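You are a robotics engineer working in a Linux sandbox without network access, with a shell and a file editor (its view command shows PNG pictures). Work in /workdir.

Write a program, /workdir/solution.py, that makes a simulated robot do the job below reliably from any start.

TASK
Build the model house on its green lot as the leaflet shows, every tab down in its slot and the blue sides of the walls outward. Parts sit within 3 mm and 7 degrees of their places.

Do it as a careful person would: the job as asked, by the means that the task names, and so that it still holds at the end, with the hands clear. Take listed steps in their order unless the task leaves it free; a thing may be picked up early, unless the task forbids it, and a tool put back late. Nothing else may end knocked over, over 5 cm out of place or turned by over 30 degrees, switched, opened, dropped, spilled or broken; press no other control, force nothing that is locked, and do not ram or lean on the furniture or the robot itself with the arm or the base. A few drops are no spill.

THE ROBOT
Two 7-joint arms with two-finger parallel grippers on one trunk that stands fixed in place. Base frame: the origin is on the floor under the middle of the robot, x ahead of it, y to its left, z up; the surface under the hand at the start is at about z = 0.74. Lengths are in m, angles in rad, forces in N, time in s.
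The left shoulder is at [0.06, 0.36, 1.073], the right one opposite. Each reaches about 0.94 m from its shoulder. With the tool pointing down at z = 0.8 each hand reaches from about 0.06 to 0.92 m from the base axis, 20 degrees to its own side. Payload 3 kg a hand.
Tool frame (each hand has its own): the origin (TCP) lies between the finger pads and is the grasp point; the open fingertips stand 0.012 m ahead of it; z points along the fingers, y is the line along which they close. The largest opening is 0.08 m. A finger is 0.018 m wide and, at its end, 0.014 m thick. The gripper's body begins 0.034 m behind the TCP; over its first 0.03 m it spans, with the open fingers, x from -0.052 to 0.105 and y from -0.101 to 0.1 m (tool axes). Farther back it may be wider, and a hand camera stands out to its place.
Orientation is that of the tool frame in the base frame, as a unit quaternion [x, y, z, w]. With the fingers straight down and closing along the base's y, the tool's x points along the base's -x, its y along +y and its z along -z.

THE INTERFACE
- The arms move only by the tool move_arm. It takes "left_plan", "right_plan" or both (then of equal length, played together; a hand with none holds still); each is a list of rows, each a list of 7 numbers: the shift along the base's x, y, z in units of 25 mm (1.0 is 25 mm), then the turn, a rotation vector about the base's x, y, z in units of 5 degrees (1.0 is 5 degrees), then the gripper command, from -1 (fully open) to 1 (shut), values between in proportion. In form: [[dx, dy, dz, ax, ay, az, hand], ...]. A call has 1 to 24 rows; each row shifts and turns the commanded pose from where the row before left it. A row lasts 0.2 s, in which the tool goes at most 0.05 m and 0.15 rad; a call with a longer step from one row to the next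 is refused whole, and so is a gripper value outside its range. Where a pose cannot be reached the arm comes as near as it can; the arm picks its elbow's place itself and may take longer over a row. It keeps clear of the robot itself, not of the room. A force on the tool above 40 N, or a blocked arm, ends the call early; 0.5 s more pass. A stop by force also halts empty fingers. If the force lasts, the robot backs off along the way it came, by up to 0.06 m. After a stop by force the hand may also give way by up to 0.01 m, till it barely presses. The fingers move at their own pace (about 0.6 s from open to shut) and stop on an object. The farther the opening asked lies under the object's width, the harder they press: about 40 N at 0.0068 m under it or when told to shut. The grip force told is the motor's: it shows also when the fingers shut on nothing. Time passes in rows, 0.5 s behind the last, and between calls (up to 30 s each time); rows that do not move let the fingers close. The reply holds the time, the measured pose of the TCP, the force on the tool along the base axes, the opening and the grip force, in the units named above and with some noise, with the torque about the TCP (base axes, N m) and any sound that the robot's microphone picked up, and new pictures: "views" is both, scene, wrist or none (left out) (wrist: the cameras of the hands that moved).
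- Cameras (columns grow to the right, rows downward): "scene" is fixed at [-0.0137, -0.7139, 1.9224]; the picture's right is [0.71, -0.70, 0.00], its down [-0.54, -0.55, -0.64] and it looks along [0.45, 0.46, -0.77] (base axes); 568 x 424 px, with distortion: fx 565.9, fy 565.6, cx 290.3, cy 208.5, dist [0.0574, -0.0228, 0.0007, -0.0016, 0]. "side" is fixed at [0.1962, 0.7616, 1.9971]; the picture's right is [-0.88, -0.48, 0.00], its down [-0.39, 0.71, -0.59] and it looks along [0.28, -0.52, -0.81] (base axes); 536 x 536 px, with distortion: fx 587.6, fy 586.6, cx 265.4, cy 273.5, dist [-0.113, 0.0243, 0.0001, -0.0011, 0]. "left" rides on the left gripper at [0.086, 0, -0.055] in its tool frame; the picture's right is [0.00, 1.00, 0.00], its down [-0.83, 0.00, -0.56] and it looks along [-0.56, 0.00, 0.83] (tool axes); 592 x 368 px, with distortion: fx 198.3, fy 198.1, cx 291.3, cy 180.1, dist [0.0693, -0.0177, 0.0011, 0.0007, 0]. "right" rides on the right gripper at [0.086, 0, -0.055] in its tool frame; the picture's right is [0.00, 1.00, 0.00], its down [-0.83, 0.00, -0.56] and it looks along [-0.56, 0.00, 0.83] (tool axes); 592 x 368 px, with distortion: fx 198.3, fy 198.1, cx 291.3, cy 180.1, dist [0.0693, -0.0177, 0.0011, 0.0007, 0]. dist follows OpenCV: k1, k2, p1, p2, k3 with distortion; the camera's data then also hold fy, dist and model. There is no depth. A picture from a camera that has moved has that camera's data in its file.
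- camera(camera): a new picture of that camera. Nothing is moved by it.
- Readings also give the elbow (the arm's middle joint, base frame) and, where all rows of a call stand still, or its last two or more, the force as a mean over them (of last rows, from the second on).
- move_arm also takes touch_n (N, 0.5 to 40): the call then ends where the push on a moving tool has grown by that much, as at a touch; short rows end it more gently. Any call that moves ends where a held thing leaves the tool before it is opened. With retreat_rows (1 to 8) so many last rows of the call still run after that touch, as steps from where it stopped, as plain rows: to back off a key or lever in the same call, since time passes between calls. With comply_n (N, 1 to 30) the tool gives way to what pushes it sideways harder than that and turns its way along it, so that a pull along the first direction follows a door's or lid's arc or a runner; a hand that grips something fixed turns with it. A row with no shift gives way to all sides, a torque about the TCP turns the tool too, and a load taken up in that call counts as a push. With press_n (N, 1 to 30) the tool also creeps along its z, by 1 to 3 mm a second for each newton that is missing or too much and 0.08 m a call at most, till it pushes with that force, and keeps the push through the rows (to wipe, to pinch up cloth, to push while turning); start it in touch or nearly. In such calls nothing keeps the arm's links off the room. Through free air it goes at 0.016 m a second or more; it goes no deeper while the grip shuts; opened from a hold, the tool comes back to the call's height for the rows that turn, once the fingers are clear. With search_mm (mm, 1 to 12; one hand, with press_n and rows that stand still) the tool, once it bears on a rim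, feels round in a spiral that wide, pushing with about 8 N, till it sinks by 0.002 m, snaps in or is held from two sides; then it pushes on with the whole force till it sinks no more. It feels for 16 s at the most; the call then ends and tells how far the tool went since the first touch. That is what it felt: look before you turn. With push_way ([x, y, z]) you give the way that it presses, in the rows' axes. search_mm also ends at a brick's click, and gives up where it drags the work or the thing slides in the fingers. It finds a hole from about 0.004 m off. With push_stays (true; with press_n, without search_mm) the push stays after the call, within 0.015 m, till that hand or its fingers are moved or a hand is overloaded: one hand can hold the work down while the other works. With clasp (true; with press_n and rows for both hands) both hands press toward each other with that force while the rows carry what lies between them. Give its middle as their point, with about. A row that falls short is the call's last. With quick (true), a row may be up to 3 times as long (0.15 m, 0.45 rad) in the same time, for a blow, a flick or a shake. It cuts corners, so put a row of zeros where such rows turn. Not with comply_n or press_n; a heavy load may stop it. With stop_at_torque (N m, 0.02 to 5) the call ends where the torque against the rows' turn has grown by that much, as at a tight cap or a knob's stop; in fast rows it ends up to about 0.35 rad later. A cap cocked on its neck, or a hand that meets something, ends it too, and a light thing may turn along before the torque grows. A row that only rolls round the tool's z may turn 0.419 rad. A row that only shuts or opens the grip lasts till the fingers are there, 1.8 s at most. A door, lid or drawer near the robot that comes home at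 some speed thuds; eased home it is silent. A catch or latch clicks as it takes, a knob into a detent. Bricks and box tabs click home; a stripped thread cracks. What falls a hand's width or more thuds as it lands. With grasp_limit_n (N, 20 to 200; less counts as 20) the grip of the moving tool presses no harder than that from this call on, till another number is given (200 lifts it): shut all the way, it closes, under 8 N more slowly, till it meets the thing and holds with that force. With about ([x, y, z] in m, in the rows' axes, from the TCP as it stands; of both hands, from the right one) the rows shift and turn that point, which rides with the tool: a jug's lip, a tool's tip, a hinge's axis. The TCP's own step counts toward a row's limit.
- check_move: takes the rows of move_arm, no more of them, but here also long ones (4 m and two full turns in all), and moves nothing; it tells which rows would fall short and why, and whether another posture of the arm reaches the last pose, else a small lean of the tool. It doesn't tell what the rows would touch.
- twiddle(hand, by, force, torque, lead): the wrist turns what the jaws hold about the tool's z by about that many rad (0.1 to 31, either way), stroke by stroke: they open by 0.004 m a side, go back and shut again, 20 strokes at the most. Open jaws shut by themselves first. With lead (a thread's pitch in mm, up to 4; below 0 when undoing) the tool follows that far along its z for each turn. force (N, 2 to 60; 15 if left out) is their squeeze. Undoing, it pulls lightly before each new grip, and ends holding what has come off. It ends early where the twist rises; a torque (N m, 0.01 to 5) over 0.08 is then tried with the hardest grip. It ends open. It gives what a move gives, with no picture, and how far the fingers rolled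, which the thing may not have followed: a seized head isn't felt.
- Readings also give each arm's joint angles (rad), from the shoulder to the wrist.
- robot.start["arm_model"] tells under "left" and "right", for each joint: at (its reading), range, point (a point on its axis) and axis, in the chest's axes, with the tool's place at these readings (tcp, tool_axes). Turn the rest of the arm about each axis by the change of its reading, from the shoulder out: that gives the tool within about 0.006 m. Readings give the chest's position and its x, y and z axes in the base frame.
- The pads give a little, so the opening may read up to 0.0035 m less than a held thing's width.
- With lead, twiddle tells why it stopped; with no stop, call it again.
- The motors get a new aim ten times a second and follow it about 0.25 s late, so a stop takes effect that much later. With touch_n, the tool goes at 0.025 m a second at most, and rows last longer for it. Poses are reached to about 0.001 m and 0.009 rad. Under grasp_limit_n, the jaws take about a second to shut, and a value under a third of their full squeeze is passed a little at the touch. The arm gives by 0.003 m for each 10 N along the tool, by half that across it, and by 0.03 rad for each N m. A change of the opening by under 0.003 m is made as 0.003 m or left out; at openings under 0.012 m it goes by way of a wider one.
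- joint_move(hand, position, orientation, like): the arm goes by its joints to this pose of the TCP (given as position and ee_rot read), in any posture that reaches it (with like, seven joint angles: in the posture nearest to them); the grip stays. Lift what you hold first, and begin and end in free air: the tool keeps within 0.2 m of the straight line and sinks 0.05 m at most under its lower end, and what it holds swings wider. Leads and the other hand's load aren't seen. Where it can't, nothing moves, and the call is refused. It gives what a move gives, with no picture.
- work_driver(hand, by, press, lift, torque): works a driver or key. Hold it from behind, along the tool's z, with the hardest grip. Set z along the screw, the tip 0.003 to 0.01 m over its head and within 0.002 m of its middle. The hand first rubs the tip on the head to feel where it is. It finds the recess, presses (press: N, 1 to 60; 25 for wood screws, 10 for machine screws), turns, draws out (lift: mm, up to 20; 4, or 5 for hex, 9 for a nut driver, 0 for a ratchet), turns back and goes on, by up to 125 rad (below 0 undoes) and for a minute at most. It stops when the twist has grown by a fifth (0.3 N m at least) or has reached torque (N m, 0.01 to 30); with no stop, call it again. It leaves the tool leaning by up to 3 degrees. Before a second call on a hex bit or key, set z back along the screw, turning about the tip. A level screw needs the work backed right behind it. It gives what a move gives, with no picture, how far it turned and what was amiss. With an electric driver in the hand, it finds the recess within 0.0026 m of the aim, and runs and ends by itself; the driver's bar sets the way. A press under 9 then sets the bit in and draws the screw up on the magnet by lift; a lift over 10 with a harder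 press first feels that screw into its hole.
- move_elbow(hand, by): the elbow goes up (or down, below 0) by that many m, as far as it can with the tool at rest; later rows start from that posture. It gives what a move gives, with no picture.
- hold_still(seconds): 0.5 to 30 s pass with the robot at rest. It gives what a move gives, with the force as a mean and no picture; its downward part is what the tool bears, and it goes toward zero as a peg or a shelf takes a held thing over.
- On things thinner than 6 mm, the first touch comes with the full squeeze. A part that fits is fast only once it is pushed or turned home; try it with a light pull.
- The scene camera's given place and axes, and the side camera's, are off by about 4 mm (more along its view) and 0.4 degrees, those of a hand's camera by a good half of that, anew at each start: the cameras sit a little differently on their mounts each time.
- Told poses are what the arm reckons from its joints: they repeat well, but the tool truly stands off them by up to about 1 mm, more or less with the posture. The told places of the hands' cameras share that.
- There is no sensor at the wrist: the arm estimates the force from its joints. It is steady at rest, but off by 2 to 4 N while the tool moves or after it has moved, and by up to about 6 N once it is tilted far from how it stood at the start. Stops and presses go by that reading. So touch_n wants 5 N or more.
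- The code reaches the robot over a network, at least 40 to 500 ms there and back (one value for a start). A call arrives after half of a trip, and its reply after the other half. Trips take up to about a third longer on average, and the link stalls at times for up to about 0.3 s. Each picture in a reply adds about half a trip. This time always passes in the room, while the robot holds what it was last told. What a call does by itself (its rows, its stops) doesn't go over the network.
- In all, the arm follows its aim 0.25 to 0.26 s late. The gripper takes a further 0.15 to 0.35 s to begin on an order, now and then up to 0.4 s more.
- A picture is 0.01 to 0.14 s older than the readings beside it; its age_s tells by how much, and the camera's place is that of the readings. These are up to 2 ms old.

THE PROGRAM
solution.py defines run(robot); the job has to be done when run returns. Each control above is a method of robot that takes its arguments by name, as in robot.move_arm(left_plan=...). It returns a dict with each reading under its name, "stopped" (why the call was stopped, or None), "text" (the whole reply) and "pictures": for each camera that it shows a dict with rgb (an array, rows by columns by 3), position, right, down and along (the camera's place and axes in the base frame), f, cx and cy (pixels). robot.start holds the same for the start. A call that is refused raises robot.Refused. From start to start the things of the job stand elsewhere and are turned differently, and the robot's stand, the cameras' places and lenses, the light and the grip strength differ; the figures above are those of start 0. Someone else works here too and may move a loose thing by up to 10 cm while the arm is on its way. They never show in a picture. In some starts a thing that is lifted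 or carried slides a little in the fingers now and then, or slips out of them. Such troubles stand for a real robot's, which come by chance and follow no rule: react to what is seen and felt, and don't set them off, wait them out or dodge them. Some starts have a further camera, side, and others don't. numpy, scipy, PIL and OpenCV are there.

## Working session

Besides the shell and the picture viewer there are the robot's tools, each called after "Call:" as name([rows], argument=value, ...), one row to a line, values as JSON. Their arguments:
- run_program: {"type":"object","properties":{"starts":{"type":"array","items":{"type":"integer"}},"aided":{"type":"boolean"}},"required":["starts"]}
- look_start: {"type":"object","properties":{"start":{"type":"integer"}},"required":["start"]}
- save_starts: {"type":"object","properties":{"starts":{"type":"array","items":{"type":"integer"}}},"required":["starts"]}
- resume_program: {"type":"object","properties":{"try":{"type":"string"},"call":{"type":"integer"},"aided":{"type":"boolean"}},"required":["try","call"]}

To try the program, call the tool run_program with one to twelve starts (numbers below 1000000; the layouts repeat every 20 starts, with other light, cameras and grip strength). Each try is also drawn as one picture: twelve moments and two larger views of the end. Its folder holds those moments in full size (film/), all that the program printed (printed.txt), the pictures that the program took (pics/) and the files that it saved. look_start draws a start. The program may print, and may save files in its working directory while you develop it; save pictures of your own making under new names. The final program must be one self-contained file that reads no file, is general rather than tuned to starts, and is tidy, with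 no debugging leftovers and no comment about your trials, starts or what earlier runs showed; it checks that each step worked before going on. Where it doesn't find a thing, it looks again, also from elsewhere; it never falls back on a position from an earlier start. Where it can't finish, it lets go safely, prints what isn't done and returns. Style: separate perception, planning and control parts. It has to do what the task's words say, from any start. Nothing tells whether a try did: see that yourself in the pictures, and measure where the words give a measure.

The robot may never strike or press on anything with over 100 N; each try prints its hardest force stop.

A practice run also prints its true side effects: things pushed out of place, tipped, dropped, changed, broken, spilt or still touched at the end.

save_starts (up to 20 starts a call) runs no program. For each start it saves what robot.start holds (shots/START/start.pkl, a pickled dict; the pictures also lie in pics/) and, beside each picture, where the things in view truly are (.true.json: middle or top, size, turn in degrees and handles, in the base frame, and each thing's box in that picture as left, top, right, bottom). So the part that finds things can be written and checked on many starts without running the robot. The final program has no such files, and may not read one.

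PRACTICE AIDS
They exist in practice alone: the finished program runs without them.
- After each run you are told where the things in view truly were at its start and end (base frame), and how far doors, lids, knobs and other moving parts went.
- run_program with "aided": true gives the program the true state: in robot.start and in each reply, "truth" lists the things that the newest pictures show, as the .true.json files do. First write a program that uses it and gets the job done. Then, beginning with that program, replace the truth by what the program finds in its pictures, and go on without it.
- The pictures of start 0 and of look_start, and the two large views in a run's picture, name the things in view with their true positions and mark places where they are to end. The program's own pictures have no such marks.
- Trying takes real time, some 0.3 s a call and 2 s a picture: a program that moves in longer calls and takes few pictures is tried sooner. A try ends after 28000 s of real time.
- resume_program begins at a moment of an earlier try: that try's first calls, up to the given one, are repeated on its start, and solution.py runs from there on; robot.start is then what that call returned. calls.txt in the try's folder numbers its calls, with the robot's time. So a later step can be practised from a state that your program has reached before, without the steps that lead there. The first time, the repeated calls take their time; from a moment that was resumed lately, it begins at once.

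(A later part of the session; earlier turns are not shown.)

```bash
cd /workdir; ls src; cat src/b_kit.py
```

```text
a_geometry.py
b_kit.py
c_perception.py
d_planning.py
e_control.py
f_job.py


# =============================================================================================
# The kit: shapes, colours, grips and places
# =============================================================================================

(ANYTHING, TABLE, WHITE, BLUE, GLASS, RED, WOOD, FLOOR, LAWN, SOIL, SLOT, SLATE, PINK, LEAF, BARK,
 PAPER, BRICK) = range(17)

HALF_TURN = [np.eye(4), turn(EZ, np.pi)]
ANY_TURN = [turn(EZ, k * 15 * DEG) for k in range(24)]
TAB_DEPTH = 8 * MM
LEANS = [turn(EX, lean * DEG) @ shift(0, 0, 3.5 * MM) for lean in (7, 10)]


class Polygon:
    """A flat convex patch of paint; its points run anticlockwise round its normal."""

    def __init__(self, points, normal, paint):
        spokes = points - points.mean(0)
        order = np.argsort(np.arctan2(spokes @ np.cross(normal, spokes[0]), spokes @ spokes[0]))
        self.points, self.normal, self.paint = points[order], np.asarray(normal, float), paint

    def covers(self, points):
        inward = np.cross(self.normal, np.roll(self.points, -1, 0) - self.points)
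        inside = (points @ inward.T >= (inward * self.points).sum(1)).all(1)
        return inside & (np.abs((points - self.points[0]) @ self.normal) < 1e-6)


def decal(paint, normal, corners):
    return Polygon(np.unique(np.array(corners, float), axis=0) * MM, normal, paint)


def marking(paint, x, y, length, width):
    return decal(paint, EZ, box((x - length / 2, x + length / 2), (y - width / 2, y + width / 2), 0))


def hole(x, y):
    return decal(SLOT, EZ, np.array(lathe([(4.1, 0)], 12)) + (x, y, 0))


class Kind:
    """One kind of thing, in its own frame: the origin is on the plane it sits on, tabs point down.

    twins:  the turns after which it looks and fits the same
    grips:  (point, closing axis, width) in millimetres
    tapers: grips where it narrows, which hold only with the whole pad
    berths: (kind's name, pose) of the slots it offers to other things
    entry:  the height over its seat from which its neighbours and its slot guide it
    leans:  poses short of its seat in which it may be let go, where the hand has no room otherwise
    """

    def __init__(self, name, solids, decals=(), twins=(np.eye(4),), grips=(), tapers=(), berths=(), entry=TAB_DEPTH,
                 leans=(), spacing=5 * MM):
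        self.name, self.twins, self.grips, self.tapers, self.berths = name, np.array(twins), grips, tapers, berths
        self.entry, self.leans, self.is_round = entry, leans, len(twins) > 2
        self.body = Body(solids, spacing)
        self.faces = [Polygon(s.points[ring], s.planes[k, :3], s.paints[k])
                      for s in solids for k, ring in enumerate(s.faces)]
        self.decals = list(decals)

    @cached_property
    def outline(self):
        """Samples along every visible edge: point, direction, both faces' normals, paint, length."""
        rows = []
        spacing = np.clip(self.body.radius / 25, 2 * MM, 6 * MM)

        def add(a, b, normal, beyond, paint, rounded):
            for point in along_line(a, b, spacing):
                length = np.linalg.norm(b - a) / max(1, round(np.linalg.norm(b - a) / spacing))
                rows.append(np.r_[point, unit(b - a), normal, beyond, paint, length, rounded])

        for solid in self.body.solids:
            for k, ring in enumerate(solid.faces):
                for a, b in zip(ring, np.roll(ring, -1)):
                    other = sum(solid.sides[min(a, b), max(a, b)]) - k
                    add(solid.points[a], solid.points[b], solid.planes[k, :3], solid.planes[other, :3],
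                        solid.paints[k], solid.rounded)
        rows = np.array(rows)
        past_edge = rows[:, :3] + 0.3 * MM * np.cross(rows[:, 3:6], rows[:, 6:9]) - 0.05 * MM * rows[:, 6:9]
        past_other = rows[:, :3] - 0.3 * MM * np.cross(rows[:, 3:6], rows[:, 9:12]) - 0.05 * MM * rows[:, 9:12]
        exposed = (self.body.distance(past_edge) > 0) & ((self.body.distance(past_other) > 0) | (rows[:, 14] > 0))
        rows = list(rows[exposed])
        for patch in self.decals:
            for a, b in zip(patch.points, np.roll(patch.points, -1, 0)):
                add(a, b, patch.normal, -patch.normal, patch.paint, False)
        rows = np.array(rows)
        return SimpleNamespace(point=rows[:, :3], tangent=rows[:, 3:6], normal=rows[:, 6:9], beyond=rows[:, 9:12],
                               paint=rows[:, 12].astype(int), length=rows[:, 13], rounded=rows[:, 14] > 0)

    @cached_property
    def skin(self):
        """Samples spread evenly over the surface, in random order, and from where each is seen."""
        count, rng = 1500, np.random.default_rng(0)
        fans = [(face, k) for face in self.faces for k in range(1, len(face.points) - 1)]
        triangles = np.array([face.points[[0, k, k + 1]] for face, k in fans])
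        areas = np.cumsum(np.linalg.norm(np.cross(*np.moveaxis(triangles[:, 1:] - triangles[:, :1], 1, 0)), axis=1)) / 2
        steps = rng.permutation(count) + 0.5
        chosen = np.searchsorted(areas, steps / count * areas[-1])
        reach, side = np.sqrt(steps * 0.7548777 % 1), steps * 0.5698403 % 1
        weights = np.c_[1 - reach, reach * side, reach * (1 - side)]
        points = np.einsum('nk,nkd->nd', weights, triangles[chosen])
        normals = np.array([face.normal for face, _ in fans])[chosen]
        paints = np.array([face.paint for face, _ in fans])[chosen]
        for patch in self.decals:
            paints[patch.covers(points)] = patch.paint
        bare = self.body.distance(points + 0.1 * MM * normals) > 0
        points, normals = points[bare], normals[bare]
        seen = np.array([(normals @ way < 0.05) | ~self.body.hides(points + 0.3 * MM * normals, 10 * way)
                         for way in SIGHT_LINES])
        return SimpleNamespace(point=points.astype(np.float32), normal=normals.astype(np.float32),
                               paint=paints[bare], seen=seen, area=areas[-1] * bare.mean())

    @cached_property
    def tabs(self):
        """Its tabs alone, if it has any."""
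        solids = [solid for solid in self.body.solids if solid.points[:, 2].max() <= 0]
        return Kind('tabs', solids) if solids else None

    def half_turn(self, axis, with_tabs=False):
        """A turn end for end about its middle, reckoned with or without its tabs."""
        middle = self.body.middle - (0 if with_tabs else min(self.body.low[2], 0) / 2) * EZ
        return shift(middle) @ turn(axis, np.pi) @ shift(-middle)

    @cached_property
    def rests(self):
        """Orientations in which it can lie on a level surface, upright first."""
        hull = Solid(self.body.corners / MM)
        weight = self.skin.point.mean(0)
        downs = [-EZ]
        for plane, ring in zip(hull.planes, hull.faces):
            foot = weight - (weight @ plane[:3] + plane[3]) * plane[:3]
            face = Polygon(hull.points[ring], plane[:3], None)
            alike = self.twins[:, :3, :3] @ plane[:3] @ np.array(downs).T
            if face.covers(foot[None])[0] and alike.max() < np.cos(9 * DEG):
                downs.append(plane[:3])
        return [bring(down, -EZ) for down in downs]


class Thing:
    """A thing of some kind; its pose is None while its whereabouts are not known."""

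    def __init__(self, kind, at=None):
        self.kind, self.pose = kind, at

    @property
    def middle(self):
        return apply(self.pose, self.kind.body.middle)


SIGHT_LINES = sphere_points(80)


def nearest_twin(kind, seat, at):
    """Of the poses that are as good as this seat, the one nearest to a given pose."""
    if kind.is_round:
        return pose(bring(at[:3, 2], seat[:3, 2])[:3, :3] @ at[:3, :3], seat[:3, 3])
    return min(seat @ kind.twins, key=lambda twin: angle_between(twin, at))


def misfit(part, seat):
    """How far a part is from its seat: aside, above it at its highest, and turned."""
    seat = nearest_twin(part.kind, seat, part.pose)
    offsets = apply(part.pose, part.kind.body.corners) - apply(seat, part.kind.body.corners)
    return SimpleNamespace(aside=np.linalg.norm((part.pose - seat)[:2, 3]), rise=(part.pose - seat)[2, 3],
                           worst=np.linalg.norm(offsets, axis=1).max(), turned=angle_between(part.pose, seat))


def place(x, y, yaw=0, z=0):
    return flat_pose(x * MM, y * MM, z * MM, yaw * DEG)


def tab(x, length, width):
    spans = [((x - length / 2 + inset, x + length / 2 - inset), width / 2 - inset, z)
             for inset, z in ((0, (-6.8, 0)), (1, (-8, -8)))]
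    return Solid(box(*spans[0]) + box(*spans[1]), WOOD)


def siding(normal):
    return BLUE if normal[1] < -0.9 else WHITE


def window(x, width, z=(22, 44)):
    return decal(GLASS, -EY, box((x - width / 2, x + width / 2), (-3, -3), z))


def doorway(x):
    return [decal(WOOD, side * EY, box((x - 8, x + 8), (3 * side, 3 * side), (0, 38))) for side in (-1, 1)]


def wall_grips(xs, half_length, height, tabs, thickness=6):
    """Across the faces near every rim, and from the top edge to the bottom edge."""
    ends = [(side * (half_length - 7), z) for side in (-1, 1) for z in {height / 2, min(height / 2, 14)}]
    faces = [((x, 0, z), EY, thickness) for x, z in [(x, z) for x in xs for z in (height - 6, 5)] + ends]
    bottoms = [-8 if any(abs(x - middle) < length / 2 + 7 for middle, length in tabs) else 0 for x in xs]
    return faces + [((x, 0, (height + low) / 2), EZ, height - low) for x, low in zip(xs, bottoms)]


def round_grips(levels):
    return [((0, 0, z), spin[:3, 0], width) for z, width in levels for spin in ANY_TURN[:12]]


def tree(name, crown, paint, levels, tapers=()):
    stem = [Solid(lathe(profile, 12), paint, rounded=True) for profile, paint in (
        ([(2.5, -8), (4, -6), (4, 0)], WOOD), ([(8, 0), (8, 1), (4, 6)], BARK), ([(4, 6), (4, crown[0][1] + 1)], BARK))]
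    return Kind(name, stem + [Solid(lathe(crown), paint, rounded=True)], twins=ANY_TURN,
                grips=round_grips(levels), tapers=round_grips(tapers))


def outer_wall(name, tabs, decals):
    return Kind(name, [Solid(box(83.5, 3, (0, 55)), siding)] + [tab(x, length, 6) for x, length in tabs],
                decals, grips=wall_grips((0, -15, 15, -35, 35, -55, 55, -72, 72), 83.5, 55, tabs))


def roof_solids():
    def plate(x, near, far):
        return Solid([(a, y, 82 - 0.49 * abs(y) + up) for a in x for y in (near, far) for up in (0, 3.5)], SLATE)

    plates = [plate(x, side * near, side * 67) for side in (-1, 1) for x, near in (((-100, 90), 0), ((90, 100), 13))]
    ribs = [Solid([(x + side, y, z) for side in (-1.5, 1.5) for y, z in ((-30, 67.5), (30, 67.5), (0, 82.2))], WOOD)
            for x in (-81, 81)]
    return plates + ribs + [Solid(box(45, 7, (82, 98)), SLATE)]


HALL = Kind(
    'hall wall',
    [Solid(box(83.4, 3, (0, 25.5)), WHITE), tab(0, 100, 6)]
    + [Solid(box(x, 3, (25.5, 52)), WHITE) for x in ((-83.4, -35.6), 28.4, (35.6, 83.4))],
    doorway(0), HALF_TURN, wall_grips((0, -15, 15, -55, 55, -72, 72), 83.4, 52, [(0, 100)]))
CROSS = Kind(
    'cross wall',
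    [Solid(box(48.4, 3, (26, 52)), WHITE), tab(-27, 22, 6), tab(27, 22, 6)]
    + [Solid(box(x, 3, (0, 26)), WHITE) for x in ((-48.4, -3.6), (3.6, 48.4))],
    doorway(-27) + doorway(27), HALF_TURN, wall_grips((-19, 19, -28, 28, -38, 38), 48.4, 52, [(-27, 22), (27, 22)]),
    entry=26.5 * MM)
WINDOW_WALL = outer_wall('window wall', [(0, 120)], [window(x, 22) for x in (-55.5, 0, 55.5)])
DOOR_WALL = outer_wall('door wall', [(-45, 50), (45, 50)],
                       [window(-68.5, 14), window(35.5, 56, (16, 44)),
                        decal(RED, -EY, box((-43, -27), (-3, -3), (0, 39)))])
GABLE = Kind(
    'gable', [Solid(slab([(-55, 0), (55, 0), (55, 55), (0, 82), (-55, 55)], 3), siding), tab(0, 80, 6)],
    [window(-33, 18), window(33, 18)],
    grips=[((x, 0, z), EY, 6) for x in (0, -14, 14, -30, 30, -46, 46) for z in (75 - 0.49 * abs(x), 5)]
    + [((x, 0, z), EY, 6) for x in (-48, 48) for z in (28, 14)]
    + [((side * 47.6, 0, 23.6), unit([side * 0.232, 0, 1]), 69) for side in (-1, 1)])
FENCE = Kind(
    'fence',
    [Solid(box(50, 2.5, z), WHITE) for z in ((0, 4), (14, 18))] + [tab(0, 80, 5)]
    + [Solid(box((x - 1.7, x + 1.7), 2.5, (4, 24)), WHITE) for x in np.linspace(-48.3, 48.3, 15)],
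    twins=HALF_TURN, grips=wall_grips((0, -14, 14, -28, 28, -41, 41), 50, 24, [(0, 80)], 5), leans=LEANS)
CHIMNEY = Kind(
    'chimney', [Solid(box(9, 12, (0, 104)), BRICK), tab(0, 12, 18)], twins=HALF_TURN,
    grips=[((0, 0, z), axis, width) for z in (96, 84, 68, 50, 30, 12) for axis, width in ((EX, 18), (EY, 24))])
PORCH = Kind(
    'porch',
    [Solid(box(20, 11, (0, 4)), WHITE), Solid(box(21, 11, (39, 45)), WHITE), tab(0, 28, 12)]
    + [Solid(box(x, 10, (4, 39)), WHITE) for x in ((-19, -15), (15, 19))],
    twins=HALF_TURN,
    grips=[((0, y, 41), EX, 42) for y in (0, -5, 5)]
    + [((0, 0, 21), EX, 38), ((0, 0, 3), EX, 40), ((0, 0, 18.5), EZ, 53)]
    + [((x, 0, z), EY, 22) for x in (0, -13, 13) for z in (41, 3)])
SIGN = Kind(
    'sign',
    [Solid(box(17, 7, (0, 3)), BARK), tab(0, 28, 8), Solid(box((-14.5, -9), 2.5, (3, 48.7)), WHITE),
     Solid(box((-9, 22.2), 2.5, (39, 44)), WHITE), Solid(box((-6, 22.2), 1.5, (18.4, 39)), RED)],
    grips=[((3.85, 0, z), EX, 37) for z in (38, 28)] + [((x, 0, 39), EY, 5) for x in (-4, 12)]
    + [((-12, 0, z), EY, 5) for z in (24, 44.5)]
    + [((0, 0, 1), EX, 34), ((0, 0, 1), EY, 14), ((4, 0, 18), EZ, 52)], leans=LEANS)
CHERRY = tree('cherry tree', [(9.2, 18), (16.5, 22.4), (21, 32.3), (21, 42.4), (15.8, 53.9), (5, 60.2)], PINK,
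              [(38, 42)])
CYPRESS = tree('cypress', [(8.3, 12), (13.1, 22), (13.1, 50), (9.5, 70), (1.8, 88)], LEAF,
               [(44, 26), (36, 26), (26, 26), (54, 26)], [(62, 25), (66, 24), (70, 22)])
ROOF = Kind(
    'roof', roof_solids(),
    grips=[((x, 0, 93), EY, 14) for x in (0, -18, 18, -34, 34)]
    + [((x, side * y, 83.75 - 0.49 * y), unit([0, side * 0.49, 1]), 3.2)
       for x, y in ((0, 60), (-55, 60), (55, 60), (-92, 45), (92, 45)) for side in (-1, 1)]
    + [((x, 0, 72), EX, 3) for x in (-81, 81)], entry=29 * MM)

# The leaflet's steps in order: the part, its place on the lot, and the side (x, y in the lot's
# frame) from which it is brought in so that it does not graze its neighbours on the way down.
LEAFLET_STEPS = [
    (HALL, place(-10, 30), (0, 0)),
    (CROSS, place(-42, 30, 90), (0, 0)),
    (CROSS, place(22, 30, 90), (0, 0)),
    (WINDOW_WALL, place(-10, 82, 180), (0, 1)),
    (DOOR_WALL, place(-10, -22), (0, -1)),
    (GABLE, place(-97, 30, -90), (-1, 0)),
    (GABLE, place(77, 30, 90), (1, 0)),
    (PORCH, place(-45, -38), (0, -1)),
    (CHIMNEY, place(90.5, 30), (1, 0)),
    (ROOF, place(-10, 30, z=1.5), (0, 0)),
    (CHERRY, place(120, -60), (0, 0)),
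    (CYPRESS, place(-128, 70), (-0.6, 0)),
    (CYPRESS, place(-128, 22), (-0.6, 0)),
    (SIGN, place(-114, -72), (0, 0)),
    (FENCE, place(30, -90), (0, 0)),
]

LOT_HEIGHT = 21.4 * MM
LOT = Kind(
    'lot', [Solid(box(150, 105, (-8, 0)), LAWN), Solid(box(152, 107, (-21.4, -8)), SOIL)],
    [marking(FLOOR, -10, 30, 180, 110), marking(WHITE, -45, -76.75, 24, 56.5)]
    + [marking(SLOT, *slot) for slot in (
        (-10, 30, 100, 6), (-42, 57, 6, 22), (22, 57, 6, 22), (-42, 3, 6, 22), (22, 3, 6, 22), (-10, 82, 120, 6),
        (-55, -22, 50, 6), (35, -22, 50, 6), (-97, 30, 6, 80), (77, 30, 6, 80), (90.5, 30, 12, 18),
        (-45, -38, 28, 12), (-114, -72, 28, 8), (30, -90, 80, 5))]
    + [hole(-128, 70), hole(-128, 22), hole(120, -60)],
    berths=[(kind.name, at) for kind, at, _ in LEAFLET_STEPS])

RACK_ORDER = [HALL, CROSS, CROSS, WINDOW_WALL, DOOR_WALL, GABLE, GABLE, FENCE]
RACK_SLOTS = [place(0, (k - 3.5) * 34) for k in range(len(RACK_ORDER))]
RACK = Kind('rack', [Solid(box(89, 138, (-16, 0)), WOOD)], twins=HALF_TURN,
            berths=[(kind.name, slot) for kind in dict.fromkeys(RACK_ORDER) for slot in RACK_SLOTS])
STRIP = Kind('strip', [Solid(box(150, 30, (-16, 0)), WOOD)],
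             [marking(SLOT, -72, 0, 12, 28), marking(SLOT, 134, 11, 8, 28), hole(-16, 0), hole(32, 0), hole(86, 0)],
             berths=[('chimney', place(-125, 0)), ('porch', place(-72, 0, 90))]
             + [(name, place(x, 0)) for name in ('cherry tree', 'cypress') for x in (-16, 32, 86)])
STAND = Kind('leaflet', [Solid(slab([(-150, 0), (-150, 4), (0, 263), (150, 4), (150, 0)], 210), PAPER)],
             twins=HALF_TURN, spacing=15 * MM)
SHEET_FOOT = Kind('foot of the leaflet', [Solid(slab([(-150, 4), (-149, 4), (-105, 82), (-104, 82)], 210), PAPER)])

# The robot's own shape. The hand is in the tool frame; a finger's frame is on its pad; the wrist's
# z is the sixth joint's axis; a limb's z runs from its far joint back to its near one.
PALM = Kind('hand', [Solid(corners, ANYTHING) for corners in (
    box(17, 101, (-100, -34)), box(17, 60, (-34, -34)) + box(32, 45, (-105, -85)), box((-52, -17), 16, (-80, -45)),
    box((76, 110), 15, (-84, -50)), slab([(30, -100), (30, -84), (80, -64), (80, -84)], 15),
    lathe([(46, -260), (46, -105)], 10), lathe([(88, -156), (88, -112)], 10))], spacing=8 * MM)
FINGER = Kind('finger', [Solid(corners, ANYTHING) for corners in (
    box(9, (0, 14), (-6, 12)), box(9, (0, 14), (-6, -6)) + box(10.5, (10, 26), (-22, -22)),
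    box(10.5, (10, 26), (-34, -22)))], spacing=4 * MM)
WRIST = Kind('wrist', [Solid(lathe([(40, -110), (60, -55), (60, 55), (40, 110)], 10), ANYTHING)], spacing=20 * MM)
LIMB = Kind('limb', [Solid(lathe([(55, 0), (68, 120), (68, 400), (40, 450)], 10), ANYTHING)], spacing=20 * MM)

CAMERA_ON_TOOL = shift(0.086, 0, -0.055) @ turn(EY, -34.27 * DEG) @ turn(EZ, 90 * DEG)


def fingers(tool, opening):
    return [Thing(FINGER, tool @ side @ shift(0, opening / 2, 0)) for side in HALF_TURN]
```

```bash
cd /workdir; cat src/f_job.py
```

```text
# =============================================================================================
# The job
# =============================================================================================

SURVEY_SPOTS = [(0.36, 0.17), (0.6, 0.17), (0.6, 0.46), (0.36, 0.46)]
OVERSHOOT = 3 * MM
PECKS = [shift(2.2 * MM * spin[:3, 0]) for spin in ANY_TURN[::4]]
ATTEMPTS = 24
TRIES_PER_HOLD = 3


class Scout:
    """Gets the hands about, and keeps the world up to date with what their cameras see."""

    def __init__(self, rig, world):
        self.rig, self.world = rig, world

    def try_travel(self, hand, goal, opening=None, close=False):
        """Take a hand to a pose, if there is a clear way; `close` lets it come right up to the other hand."""
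        things, other, table = self.world.known(hand.part), self.rig.other(hand).shape, self.world.table
        scene = Obstacles(things + other, table) if close else Obstacles(things, table, other)
        load = hand.part and Thing(hand.part.kind, inverse(hand.grasp))
        route = Router(hand.arm, load, scene, hand.tool, goal, (hand.width, opening or hand.width)).plan()
        if not route:
            return False
        if opening and abs(opening - hand.opening) > 2 * MM:
            hand.follow(route[0], TRAVEL)
            hand.set_opening(opening)
            route = route[1:]
        hand.follow(sum(route, []), CARRY if load else TRAVEL)
        hand.raise_elbow()
        return True

    def travel(self, hand, goal, opening=None, close=False):
        if not self.try_travel(hand, goal, opening, close):
            hand.arm.balk(goal)
            raise Setback('the %s hand has no clear way' % hand.name)

    def sidestep(self, hand):
        """Take a hand a short way off, to where it has more room. Returns whether there is such a way."""
        scene = Obstacles(self.world.known(hand.part), self.world.table, self.rig.other(hand).shape)
        movers = hand.shape + ([hand.part] if hand.part else [])
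        goal = next(filter(hand.can_reach, ways_out(hand.arm, hand.tool, movers, scene)), None)
        if goal is not None:
            hand.feel((goal, CAREFUL))
        return goal is not None

    def park(self, hand):
        """Take an empty hand out of the way. Returns whether it is there."""
        if hand.is_at(hand.arm.parking, 0.03, 5 * DEG):
            return True
        if hand.part or not self.try_travel(hand, hand.arm.parking, close=True):
            return False
        hand.unwind()
        return True

    def go_alone(self, hand, goal, opening=None):
        """Take a hand to a pose, with the other one out of the way if it can be."""
        parked = self.park(self.rig.other(hand))
        if not self.try_travel(hand, goal, opening, close=not parked):
            self.park(hand)
            self.park(self.rig.other(hand))
            self.travel(hand, goal, opening, close=True)

    def picture(self, hand):
        return self.rig.picture(hand, self.world)

    def look_at(self, points, distance, earlier, subject, hands=None):
        """A view of these points, from another side than the earlier views."""
        world, plans = self.world, []
        avoid = [unit(points.mean(0) - view.camera[:3, 3]) for view in earlier]
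        for hand in hands or [hand for hand in self.rig.hands if not hand.part]:
            other = self.rig.other(hand)
            scene = Obstacles(world.known(), world.table, other.shape if other.part else other.arm.parked)
            plans.append(plan_view(hand.arm, hand.tool, points, distance, scene, Obstacles(world.known(subject)), avoid,
                                   34 if subject.kind is CHERRY else 50))
        plan = cheapest(plans, 2)
        if not plan:
            raise Setback('no camera can get a view')
        hand = self.rig.hand_of(plan.arm)
        self.go_alone(hand, plan.tool, WIDEST)
        return self.picture(hand)

    def look_round(self, thing, distance, hands=None, count=3):
        """Views of a thing from different sides."""
        views = []
        for _ in range(count):
            views.append(self.look_at(landmarks(thing.kind, thing.pose), distance, views, thing, hands))
        self.world.review(views)
        return views

    def post_observer(self, worker, points, stops, avoid):
        """Bring the other hand to where it looks at these points across the worker's pads, clear of its next stops."""
        world, hand = self.world, self.rig.other(worker)
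        working = worker.shape + [piece for stop in stops for piece in worker.arm.shape(stop, worker.width + 0.01)]
        plan = plan_view(hand.arm, hand.tool, points, 0.24, Obstacles(world.known(), world.table, working),
                         Obstacles(world.known(worker.part) + worker.shape), avoid, 30, 0.014, worker.tool[:3, 1])
        return [hand] if plan and self.try_travel(hand, plan.tool, WIDEST) else []

    def sweep_table(self, pitch, yaw):
        views = []
        for hand in self.rig.hands:
            if hand.part or hand.tool[2, 3] < self.world.table.height + 0.24 and not self.park(hand):
                raise Setback('the %s hand is not free to search' % hand.name)
            hand.set_opening(WIDEST)
        for x, y in SURVEY_SPOTS:
            self.rig.move_both([camera_tool((x, y * hand.arm.side, 1.1), yaw * hand.arm.side * DEG, pitch * DEG)
                                for hand in self.rig.hands])
            views += [self.picture(hand) for hand in self.rig.hands]
        return views

    def survey(self):
        """Find everything, and calibrate both cameras on the lot."""
        world, views = self.world, self.sweep_table(28, 0)
        world.table.find_edges(views)
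        world.stand.pose = find_stand(views, world.table)
        self.find_all([world.lot], views)
        world.calibrate(views)
        self.find_all([world.rack, world.strip], views)
        world.fill_rack()
        self.find_all(sorted((part for part in world.parts if part.kind not in RACK_ORDER),
                             key=lambda part: -part.kind.skin.area), views)
        world.calibrate(views + [view for hand in self.rig.hands for view in self.look_round(world.lot, 0.22, [hand])])

    def find_all(self, things, views):
        spots = [self.world.find(thing, views)[1] for thing in things]
        for thing, spot in zip(things, spots):
            if thing.pose is None and not (spot is not None and self.examine(thing, spot, 0.24, 0.15)):
                self.hunt(thing, views)

    def examine(self, thing, spot, distance, radius):
        """Look at a spot from several sides till the thing is found there. Returns the views, or None."""
        views = []
        for count in (2, 3, 5):
            points = spot + 0.03 * sphere_points(20) if thing.pose is None else landmarks(thing.kind, thing.pose)
            while len(views) < count:
                views.append(self.look_at(points, distance, views, thing))
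            self.world.review(views, thing)
            sure, likeliest = self.world.find(thing, views, (spot, radius))
            if sure and (np.linalg.norm(likeliest - spot) < 0.04 and distance < 0.25 or count > 2):
                return views
            if likeliest is not None and (sure or count > 2):
                spot, distance = likeliest, 0.2
                if not sure:
                    self.world.forget(thing)
        return None

    def hunt(self, thing, views=None):
        """Search the whole table for a thing, and look closer at the likeliest place."""
        for pitch, yaw in ((28, 0), (42, 35), (15, -35)):
            self.world.forget(thing)
            if not views:
                views = self.sweep_table(pitch, yaw)
                self.world.review(views)
            likeliest = self.world.find(thing, views)[1]
            if likeliest is not None and (views := self.examine(thing, likeliest, 0.24, 0.15)):
                return views
            views = None
        self.world.forget(thing)
        raise Impasse('the %s is not to be found' % thing.kind.name)

    def locate(self, thing, distance=0.2, radius=0.15):
        """Make sure where a thing is. Returns the views that show it."""
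        return thing.pose is not None and self.examine(thing, thing.middle, distance, radius) or self.hunt(thing)


class Builder:
    """Works through the leaflet, looking before each move and checking after it."""

    def __init__(self, robot):
        self.rig, self.world = Rig(robot), World()
        self.scout, self.arms = Scout(self.rig, self.world), [hand.arm for hand in self.rig.hands]
        self.steps = dict(zip(self.world.parts, LEAFLET_STEPS))
        self.failed_grasps = {part: [] for part in self.steps}
        self.failed_sights = {part: [] for part in self.steps}
        self.placed, self.flawed, self.remedies_used = [], set(), {}

    def build(self):
        self.persist(self.scout.survey)
        for part in self.steps:
            if part.kind is ROOF:
                self.mend()
            self.persist(self.install, part)
            self.placed.append(part)
        self.mend()

    def mend(self):
        """Look the house over, and see again to every part that does not sit right and can still be got at."""
        self.flawed.clear()
        for part in self.persist(self.inspect):
            if self.persist(lambda: self.check(part, self.scout.look_round(part, 0.2))):
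                continue
            if any(burden in self.placed for burden in burdens(self.world, part)):
                self.flawed.add(part)
            else:
                self.placed.remove(part)
                self.persist(self.install, part)
                self.placed.append(part)

    def persist(self, action, *arguments):
        """Try an action again and again, putting things straight after each setback."""
        setback = None
        for _ in range(ATTEMPTS):
            try:
                if setback:
                    self.recover(setback)
                return action(*arguments)
            except Setback as latest:
                setback = latest
                print('setback:', setback)
        raise Impasse(setback)

    def recover(self, setback):
        """Open empty fingers, free a balked hand, look for what was dropped or lost, and give up a hopeless hold."""
        for hand in self.rig.hands:
            hand.setbacks += 1
            if not hand.part and hand.opening == 0:
                hand.let_go(min(hand.width + 12 * MM, WIDEST))
        if isinstance(setback, Balked) and not self.scout.sidestep(setback.hand):
            self.scout.sidestep(self.rig.other(setback.hand))
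        if isinstance(setback, Dropped):
            self.seek_fallen(setback.part)
        for hand in self.rig.hands:
            if hand.part and hand.setbacks >= 2 * TRIES_PER_HOLD:
                self.abandon(hand)
        if isinstance(setback, Lost) and not self.scout.examine(setback.thing, setback.thing.middle, 0.25, 0.15):
            self.free_hands()
            self.scout.hunt(setback.thing)

    def seek_fallen(self, part):
        part.pose = Relief(self.world.known(part), self.world.table).rest(part.kind, part.pose[None])[0]
        self.scout.locate(part, 0.3, 0.3)

    def abandon(self, hand):
        """Set the held part down by feel alone, on free ground if the hand gets there."""
        part = hand.part
        self.scout.park(self.rig.other(hand))
        for tool in over_free_ground(self.world, hand.arm, part):
            if self.scout.try_travel(hand, tool):
                break
        hand.set_down(self.world.table.height)
        self.seek_fallen(part)

    def free_hands(self):
        for hand in self.rig.hands:
            if hand.part:
                self.put_down(hand.part)

    def seat(self, part):
        return self.world.lot.pose @ self.steps[part][1]

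    def destination(self, part):
        return seat_on_lot(self.world, part, self.steps[part])

    def transfer(self, part, destination, squeeze=0):
        return Transfer(self.world, self.arms, part, destination, self.failed_grasps[part], squeeze)

    def is_seated(self, part, slack=1.0):
        off = misfit(part, self.seat(part))
        return off.aside < 1.8 * MM * slack and off.rise < 1.4 * MM * slack and off.turned < 3.5 * DEG * slack

    def is_started(self, part, rise=6.5 * MM):
        off = misfit(part, self.seat(part))
        return off.aside < (4.5 if off.rise < 2.5 * MM else 2.8) * MM and off.rise < rise and off.turned < 12 * DEG

    def inspect(self):
        """The placed parts that a look round the house does not show seated."""
        views, doubtful = self.scout.look_round(self.world.lot, 0.25), []
        for part in self.placed:
            fit = self.world.fit_in_slot(part, nearest_twin(part.kind, self.seat(part), part.pose), views)
            if fit.covered > 500 and not (fit.good and self.is_seated(part, 1.3)):
                doubtful.append(part)
            part.pose = nearest_twin(part.kind, self.seat(part), part.pose)
        return doubtful

    def install(self, part):
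        """Bring one part to its seat, from whatever state it is in."""
        if not self.rig.holder(part):
            self.free_hands()
            views = self.scout.locate(part)
            if misfit(part, self.seat(part)).worst < 12 * MM and self.check(part, views):
                return
            self.fetch(part)
        is_futile = self.rig.holder(part).setbacks >= TRIES_PER_HOLD
        place = not is_futile and self.arrange(part, self.destination(part))
        if not place:
            self.failed_grasps[part] += [self.rig.holder(part).grasp] if is_futile else []
            self.put_down(part, staging_ground(self.transfer(part, self.destination(part))))
            raise Setback('the %s has to be taken anew' % part.kind.name)
        watchers = self.insert(self.rig.holder(part), place)
        if not self.check(part, [self.scout.picture(hand) for hand in watchers]):
            raise Setback('the %s is not seen to be seated' % part.kind.name)

    def check(self, part, views):
        """Whether the part is seated; one that has only started into its slot is pressed home first."""
        for force in (12, 24, None):
            believed = part.pose
            if not self.world.fit_in_slot(part, nearest_twin(part.kind, self.seat(part), believed), views).good:
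                part.pose = believed
                return False
            if self.is_seated(part, 1.0 if force else 1.5):
                part.pose = nearest_twin(part.kind, self.seat(part), part.pose)
                return True
            if force and self.is_started(part) and self.press(part, force):
                views = self.scout.look_round(part, 0.2, count=2)
        return False

    def press(self, part, force):
        """Push a part down with the fingertips. Returns whether there was room to do so."""
        plan = plan_press(self.world, self.arms, part)
        if plan:
            hand, rise = self.rig.hand_of(plan.arm), max(misfit(part, self.seat(part)).rise, 0)
            above, near, beyond = [shift(0, 0, height) @ plan.tool for height in (0.02, 4 * MM, -rise - 9 * MM)]
            self.scout.go_alone(hand, above, 1 * MM)
            hand.feel((near, GUARDED), (beyond, CREEP), touch=force)
            hand.follow([[above]], CAREFUL)
            part.pose = nearest_twin(part.kind, self.seat(part), part.pose)
        return bool(plan)

    def fetch(self, part):
        """Pick a part up, after clearing away whatever lies on it or bars the way to it."""
        for burden in burdens(self.world, part):
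            if burden not in self.placed and self.clear_away(burden):
                self.scout.locate(part)
        if not self.take(part):
            self.dislodge(part)
        if not self.rig.holder(part):
            raise Setback('there was no room to take the ' + part.kind.name)

    def dislodge(self, part):
        """Apply one remedy to a part that is hemmed in: the mildest that can be used, and has not been too often."""
        remedies = [lambda: self.take(part, LEEWAY), lambda: self.shove(part), lambda: self.set_aside(part),
                    lambda: self.clear_neighbour(part), lambda: self.take(part, 2 * LEEWAY),
                    lambda: self.shove(part, -np.inf)]
        uses = self.remedies_used.setdefault(part, np.zeros(len(remedies)))
        for k in np.argsort(uses + 0.55 * np.arange(len(remedies))):
            uses[k] += 1
            if remedies[k]():
                return

    def take(self, part, squeeze=0):
        """Pick a part up so that it can get to its seat, if need be by way of the table. Returns whether it can."""
        transfer = self.transfer(part, self.destination(part), squeeze)
        pick = transfer.pick()
        if not pick and (staging := staging_ground(transfer)):
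            pick = self.transfer(part, staging, squeeze).pick()
        if pick:
            self.pick_up(part, pick)
        return bool(pick)

    def shove(self, part, gain=0.2):
        """Push a part upright in its slot, or to where it is easier to take. Returns whether there is a way."""
        transfer = self.transfer(part, None)
        plan = transfer.righting() if self.world.is_slotted(part) else transfer.shove(gain)
        if not plan:
            return False
        hand = self.rig.hand_of(plan.arm)
        self.scout.go_alone(hand, backed(plan.tool, BACK_OFF), 1 * MM)
        if not self.world.confirm(part, self.scout.picture(hand)):
            raise Setback('the %s is not seen where it was' % part.kind.name)
        if not hand.feel((backed(plan.tool, 5 * MM), GUARDED), (plan.tool, CREEP)):
            hand.feel((shift(plan.stroke) @ plan.tool, GUARDED))
            part.pose = plan.outcome
        hand.follow([[backed(hand.tool, BACK_OFF)]], CAREFUL)
        return True

    def set_aside(self, part):
        """Move a part onto free ground. Returns whether there is a way to do so."""
        ground = free_ground(self.world, part, 60)
        pick = self.transfer(part, ground).pick() or self.transfer(part, ground, LEEWAY).pick()
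        if pick:
            self.pick_up(part, pick)
            self.put_down(part)
        return bool(pick)

    def clear_away(self, part):
        """Get a loose part out of the way. Returns whether that could be done."""
        self.scout.locate(part)
        return (self.set_aside(part) or self.shove(part, -np.inf)) and bool(self.scout.locate(part))

    def clear_neighbour(self, part):
        """Get the nearest loose part out of this one's way. Returns whether that could be done."""
        gaps = {other: gap(part.kind.body, part.pose, other.kind.body, other.pose, 0.12)
                for other in self.world.known(part, *self.placed) if other in self.world.parts}
        nearest = min(gaps, key=gaps.get, default=None)
        return nearest is not None and gaps[nearest] < 0.12 and self.clear_away(nearest)

    def pick_up(self, part, pick):
        hand = self.rig.hand_of(pick.arm)
        self.scout.go_alone(hand, backed(part.pose @ pick.grasp, BACK_OFF), pick.opening)
        if not self.world.confirm(part, self.scout.picture(hand)):
            self.failed_grasps[part].append(pick.grasp)
            raise Setback('the %s is not seen where it was' % part.kind.name)
        self.close_in(hand, part, pick)
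        taken_at = hand.tool
        if hand.feel((shift(0, 0, 14 * MM) @ taken_at, GUARDED), touch=2 * TOUCH):
            hand.feel((taken_at, CREEP))
            hand.let_go(pick.opening)
            self.failed_grasps[part].append(pick.grasp)
            raise Setback('the %s does not come free' % part.kind.name)

    def close_in(self, hand, part, plan):
        tool = part.pose @ plan.grasp
        self.failed_grasps[part].append(plan.grasp)
        touched = hand.feel((backed(tool, 0.03), CAREFUL), (backed(tool, 6 * MM), GUARDED)) or hand.feel((tool, CREEP))
        if touched and distance_between(hand.tool, tool) > 2.5 * MM:
            hand.follow([[backed(tool, BACK_OFF)]], CAREFUL)
            raise Setback('the fingers met something on their way to the ' + part.kind.name)
        deeper = hand.skim() if is_skimming(self.world.table, part, tool) else 0
        hand.take(part, backed(plan.grasp, -deeper), plan.width)
        self.failed_grasps[part].pop()

    def arrange(self, part, destination):
        """How the held part gets to a destination, after the handovers that it needs; None if it cannot."""
        transfer = self.transfer(part, destination)
        for relays in ((False, True), (False,), ()):
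            hand = self.rig.holder(part)
            hold = hand.arm, hand.grasp, hand.part_width
            place = transfer.place(*hold)
            passing = not place and cheapest((transfer.handover(*hold, relay) for relay in relays), 1)
            if not passing:
                return place
            self.hand_over(hand, passing)

    def hand_over(self, giver, passing):
        taker, part = self.rig.other(giver), giver.part
        self.scout.go_alone(giver, passing.giver_tool)
        self.scout.travel(taker, backed(part.pose @ passing.grasp, BACK_OFF), passing.opening, close=True)
        expected = part.pose
        self.world.fit_in_hand(part, giver.tool, [self.scout.picture(hand) for hand in (taker, giver)])
        giver.grasp = inverse(part.pose) @ giver.tool
        moved = difference(part.pose @ passing.grasp, expected @ passing.grasp)
        if np.linalg.norm(moved[:3]) > 5 * MM or np.linalg.norm(moved[3:]) > 6 * DEG:
            raise Setback('the %s has shifted in the fingers' % part.kind.name)
        self.close_in(taker, part, passing)
        giver.let_go(passing.release)
        self.scout.park(giver)

    def put_down(self, part, destination=None):
        """Lay the held part on the table, if it can be at the given destination."""
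        place = (destination and self.arrange(part, destination)
                 or self.arrange(part, free_ground(self.world, part, 400)))
        if not place:
            raise Setback('there is nowhere to put the %s down' % part.kind.name)
        hand = self.rig.holder(part)
        tool = place.seat @ hand.grasp
        self.scout.go_alone(hand, shift(0, 0, 25 * MM) @ tool)
        hand.feel((shift(0, 0, 8 * MM) @ tool, GUARDED), (shift(0, 0, -0.5 * MM) @ tool, CREEP))
        hand.let_go(place.opening)

    def insert(self, hand, place):
        """Put the held part into its slot and let go. Returns the hands whose cameras see it."""
        part, failed_sights = hand.part, self.failed_sights[hand.part]
        approach = Approach(self.world, part, place.seat, self.destination(part))
        self.scout.go_alone(hand, approach.hover @ hand.grasp)
        seated = approach.at(0) @ hand.grasp
        points = np.vstack([landmarks(part.kind, at)[::2] for at in (part.pose, approach.at(0))])
        watchers = [hand, *self.scout.post_observer(hand, points, [seated, backed(seated, BACK_OFF)], failed_sights)]
        for attempt in range(3):
            if not self.line_up(watchers, approach, place):
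                break
            self.lower(hand, approach, searching=attempt > 0)
            felt_home, seen = approach.offset[2] < 1.5 * MM, self.sight(watchers)[0].credible
            rise = 6.3 * MM if felt_home or approach.leaning else 4.8 * MM
            if (seen or felt_home and attempt > 0) and self.is_started(part, rise):
                hand.let_go(place.opening)
                return watchers
            hand.feel((shift(0, 0, approach.height - approach.offset[2]) @ hand.tool, GUARDED), touch=3 * TOUCH)
        failed_sights.append(unit(points.mean(0) - (watchers[-1].tool @ CAMERA_ON_TOOL)[:3, 3]))
        raise Setback('the %s does not go in as it is held' % part.kind.name)

    def line_up(self, watchers, approach, place):
        """Bring the held part over its slot as the cameras see them both. Returns whether they make it out."""
        hand, part = watchers[0], approach.part
        for _ in range(3):
            fit, lot_seen = self.sight(watchers)
            if not fit.good and not fit.plausible:
                return False
            if not lot_seen:
                raise Lost(self.world.lot)
            hover = approach.at(approach.height, 1) @ hand.grasp
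            if not hand.is_at(hover, 15 * MM, 10 * DEG) or not self.transfer(part, self.destination(part)).placing(
                    hand.arm, place.index, hand.grasp, hand.part_width, LEEWAY):
                raise Setback('the %s or the lot has shifted' % part.kind.name)
            if hand.is_at(hover, 4 * MM, 2 * DEG):
                break
            hand.feel((hover, GUARDED))
        return True

    def lower(self, hand, approach, searching):
        """Gently down to the slot and, if the part goes in, firmly home; it may feel round for a slot it has missed."""
        kind = approach.part.kind

        def tool(rise, aside=0):
            return approach.at(rise, aside) @ hand.grasp

        def has_missed():
            return approach.offset[2] > TAB_DEPTH - 1.5 * MM

        stops = [tool(approach.height, 1), tool(kind.entry + 6 * MM, 1), tool(kind.entry + 6 * MM)]
        poised, home = tool(kind.entry + 2 * MM), tool(-0.5 * MM if approach.leaning else -OVERSHOOT)
        if (hand.feel(*[(stop, GUARDED) for stop in stops], (poised, CREEP))
                and approach.offset[2] > kind.entry + 3 * MM):
            return
        hand.feel((home, CREEP), touch=2 * TOUCH)
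        if searching and has_missed() and not kind.is_round:
            hand.grope(-approach.seat[:3, 2], 10, 3 * MM)
        for beside in PECKS if searching and kind.is_round else ():
            if has_missed():
                hand.feel((shift(0, 0, 2 * MM) @ hand.tool, CREEP))
                hand.feel((beside @ poised, CREEP), (beside @ home, CREEP), touch=1.5 * TOUCH)
        if approach.offset[2] > 1.2 * MM and not has_missed() and not approach.leaning:
            hand.feel((shift(0, 0, -approach.offset[2] - OVERSHOOT) @ hand.tool, CREEP), touch=3.5 * TOUCH)
        hand.ease()

    def sight(self, watchers):
        """Measure how the part is held and where the lot is. Returns the part's fit, and whether the lot is seen."""
        hand, part, world, lot = watchers[0], watchers[0].part, self.world, self.world.lot
        views = [self.scout.picture(watcher) for watcher in watchers]
        world.review(views, part)
        fit, believed = world.fit_in_hand(part, hand.tool, views), part.pose
        joint_fit, lot_fit = world.fit_with_lot(part, held_freedom(part.kind, hand.tool), views)
        if not lot_fit.good and world.find(lot, views, (lot.middle, 0.15), margin=1.5)[0]:
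            part.pose = believed
            joint_fit, lot_fit = world.fit_with_lot(part, held_freedom(part.kind, hand.tool), views)
        if not (fit.good and joint_fit.good):
            part.pose = believed
        hand.grasp = inverse(part.pose) @ hand.tool
        return fit, lot_fit.good or lot_fit.plausible

    def withdraw(self):
        """Lay down whatever is still held, and take both hands away."""
        self.free_hands()
        hands = sorted(self.rig.hands, key=lambda hand: -hand.tool[2, 3])
        if not all([self.scout.park(hand) for hand in hands]) and not all([self.scout.park(hand) for hand in hands]):
            raise Setback('the hands have no clear way back')

    def release(self):
        """The last resort: lower what is held straight down onto whatever is there, and let go."""
        for hand in self.rig.hands:
            if hand.part:
                hand.set_down(self.world.table.height)


def run(robot):
    builder = Builder(robot)
    for stage in (builder.build, lambda: builder.persist(builder.withdraw), builder.release):
        try:
            stage()
        except (Impasse, Setback) as reason:
            print('stopped:', reason)
    missing = [part.kind.name for part in builder.steps if part not in builder.placed or part in builder.flawed]
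    print('not done: ' + ', '.join(missing) if missing else 'the house is built')
```

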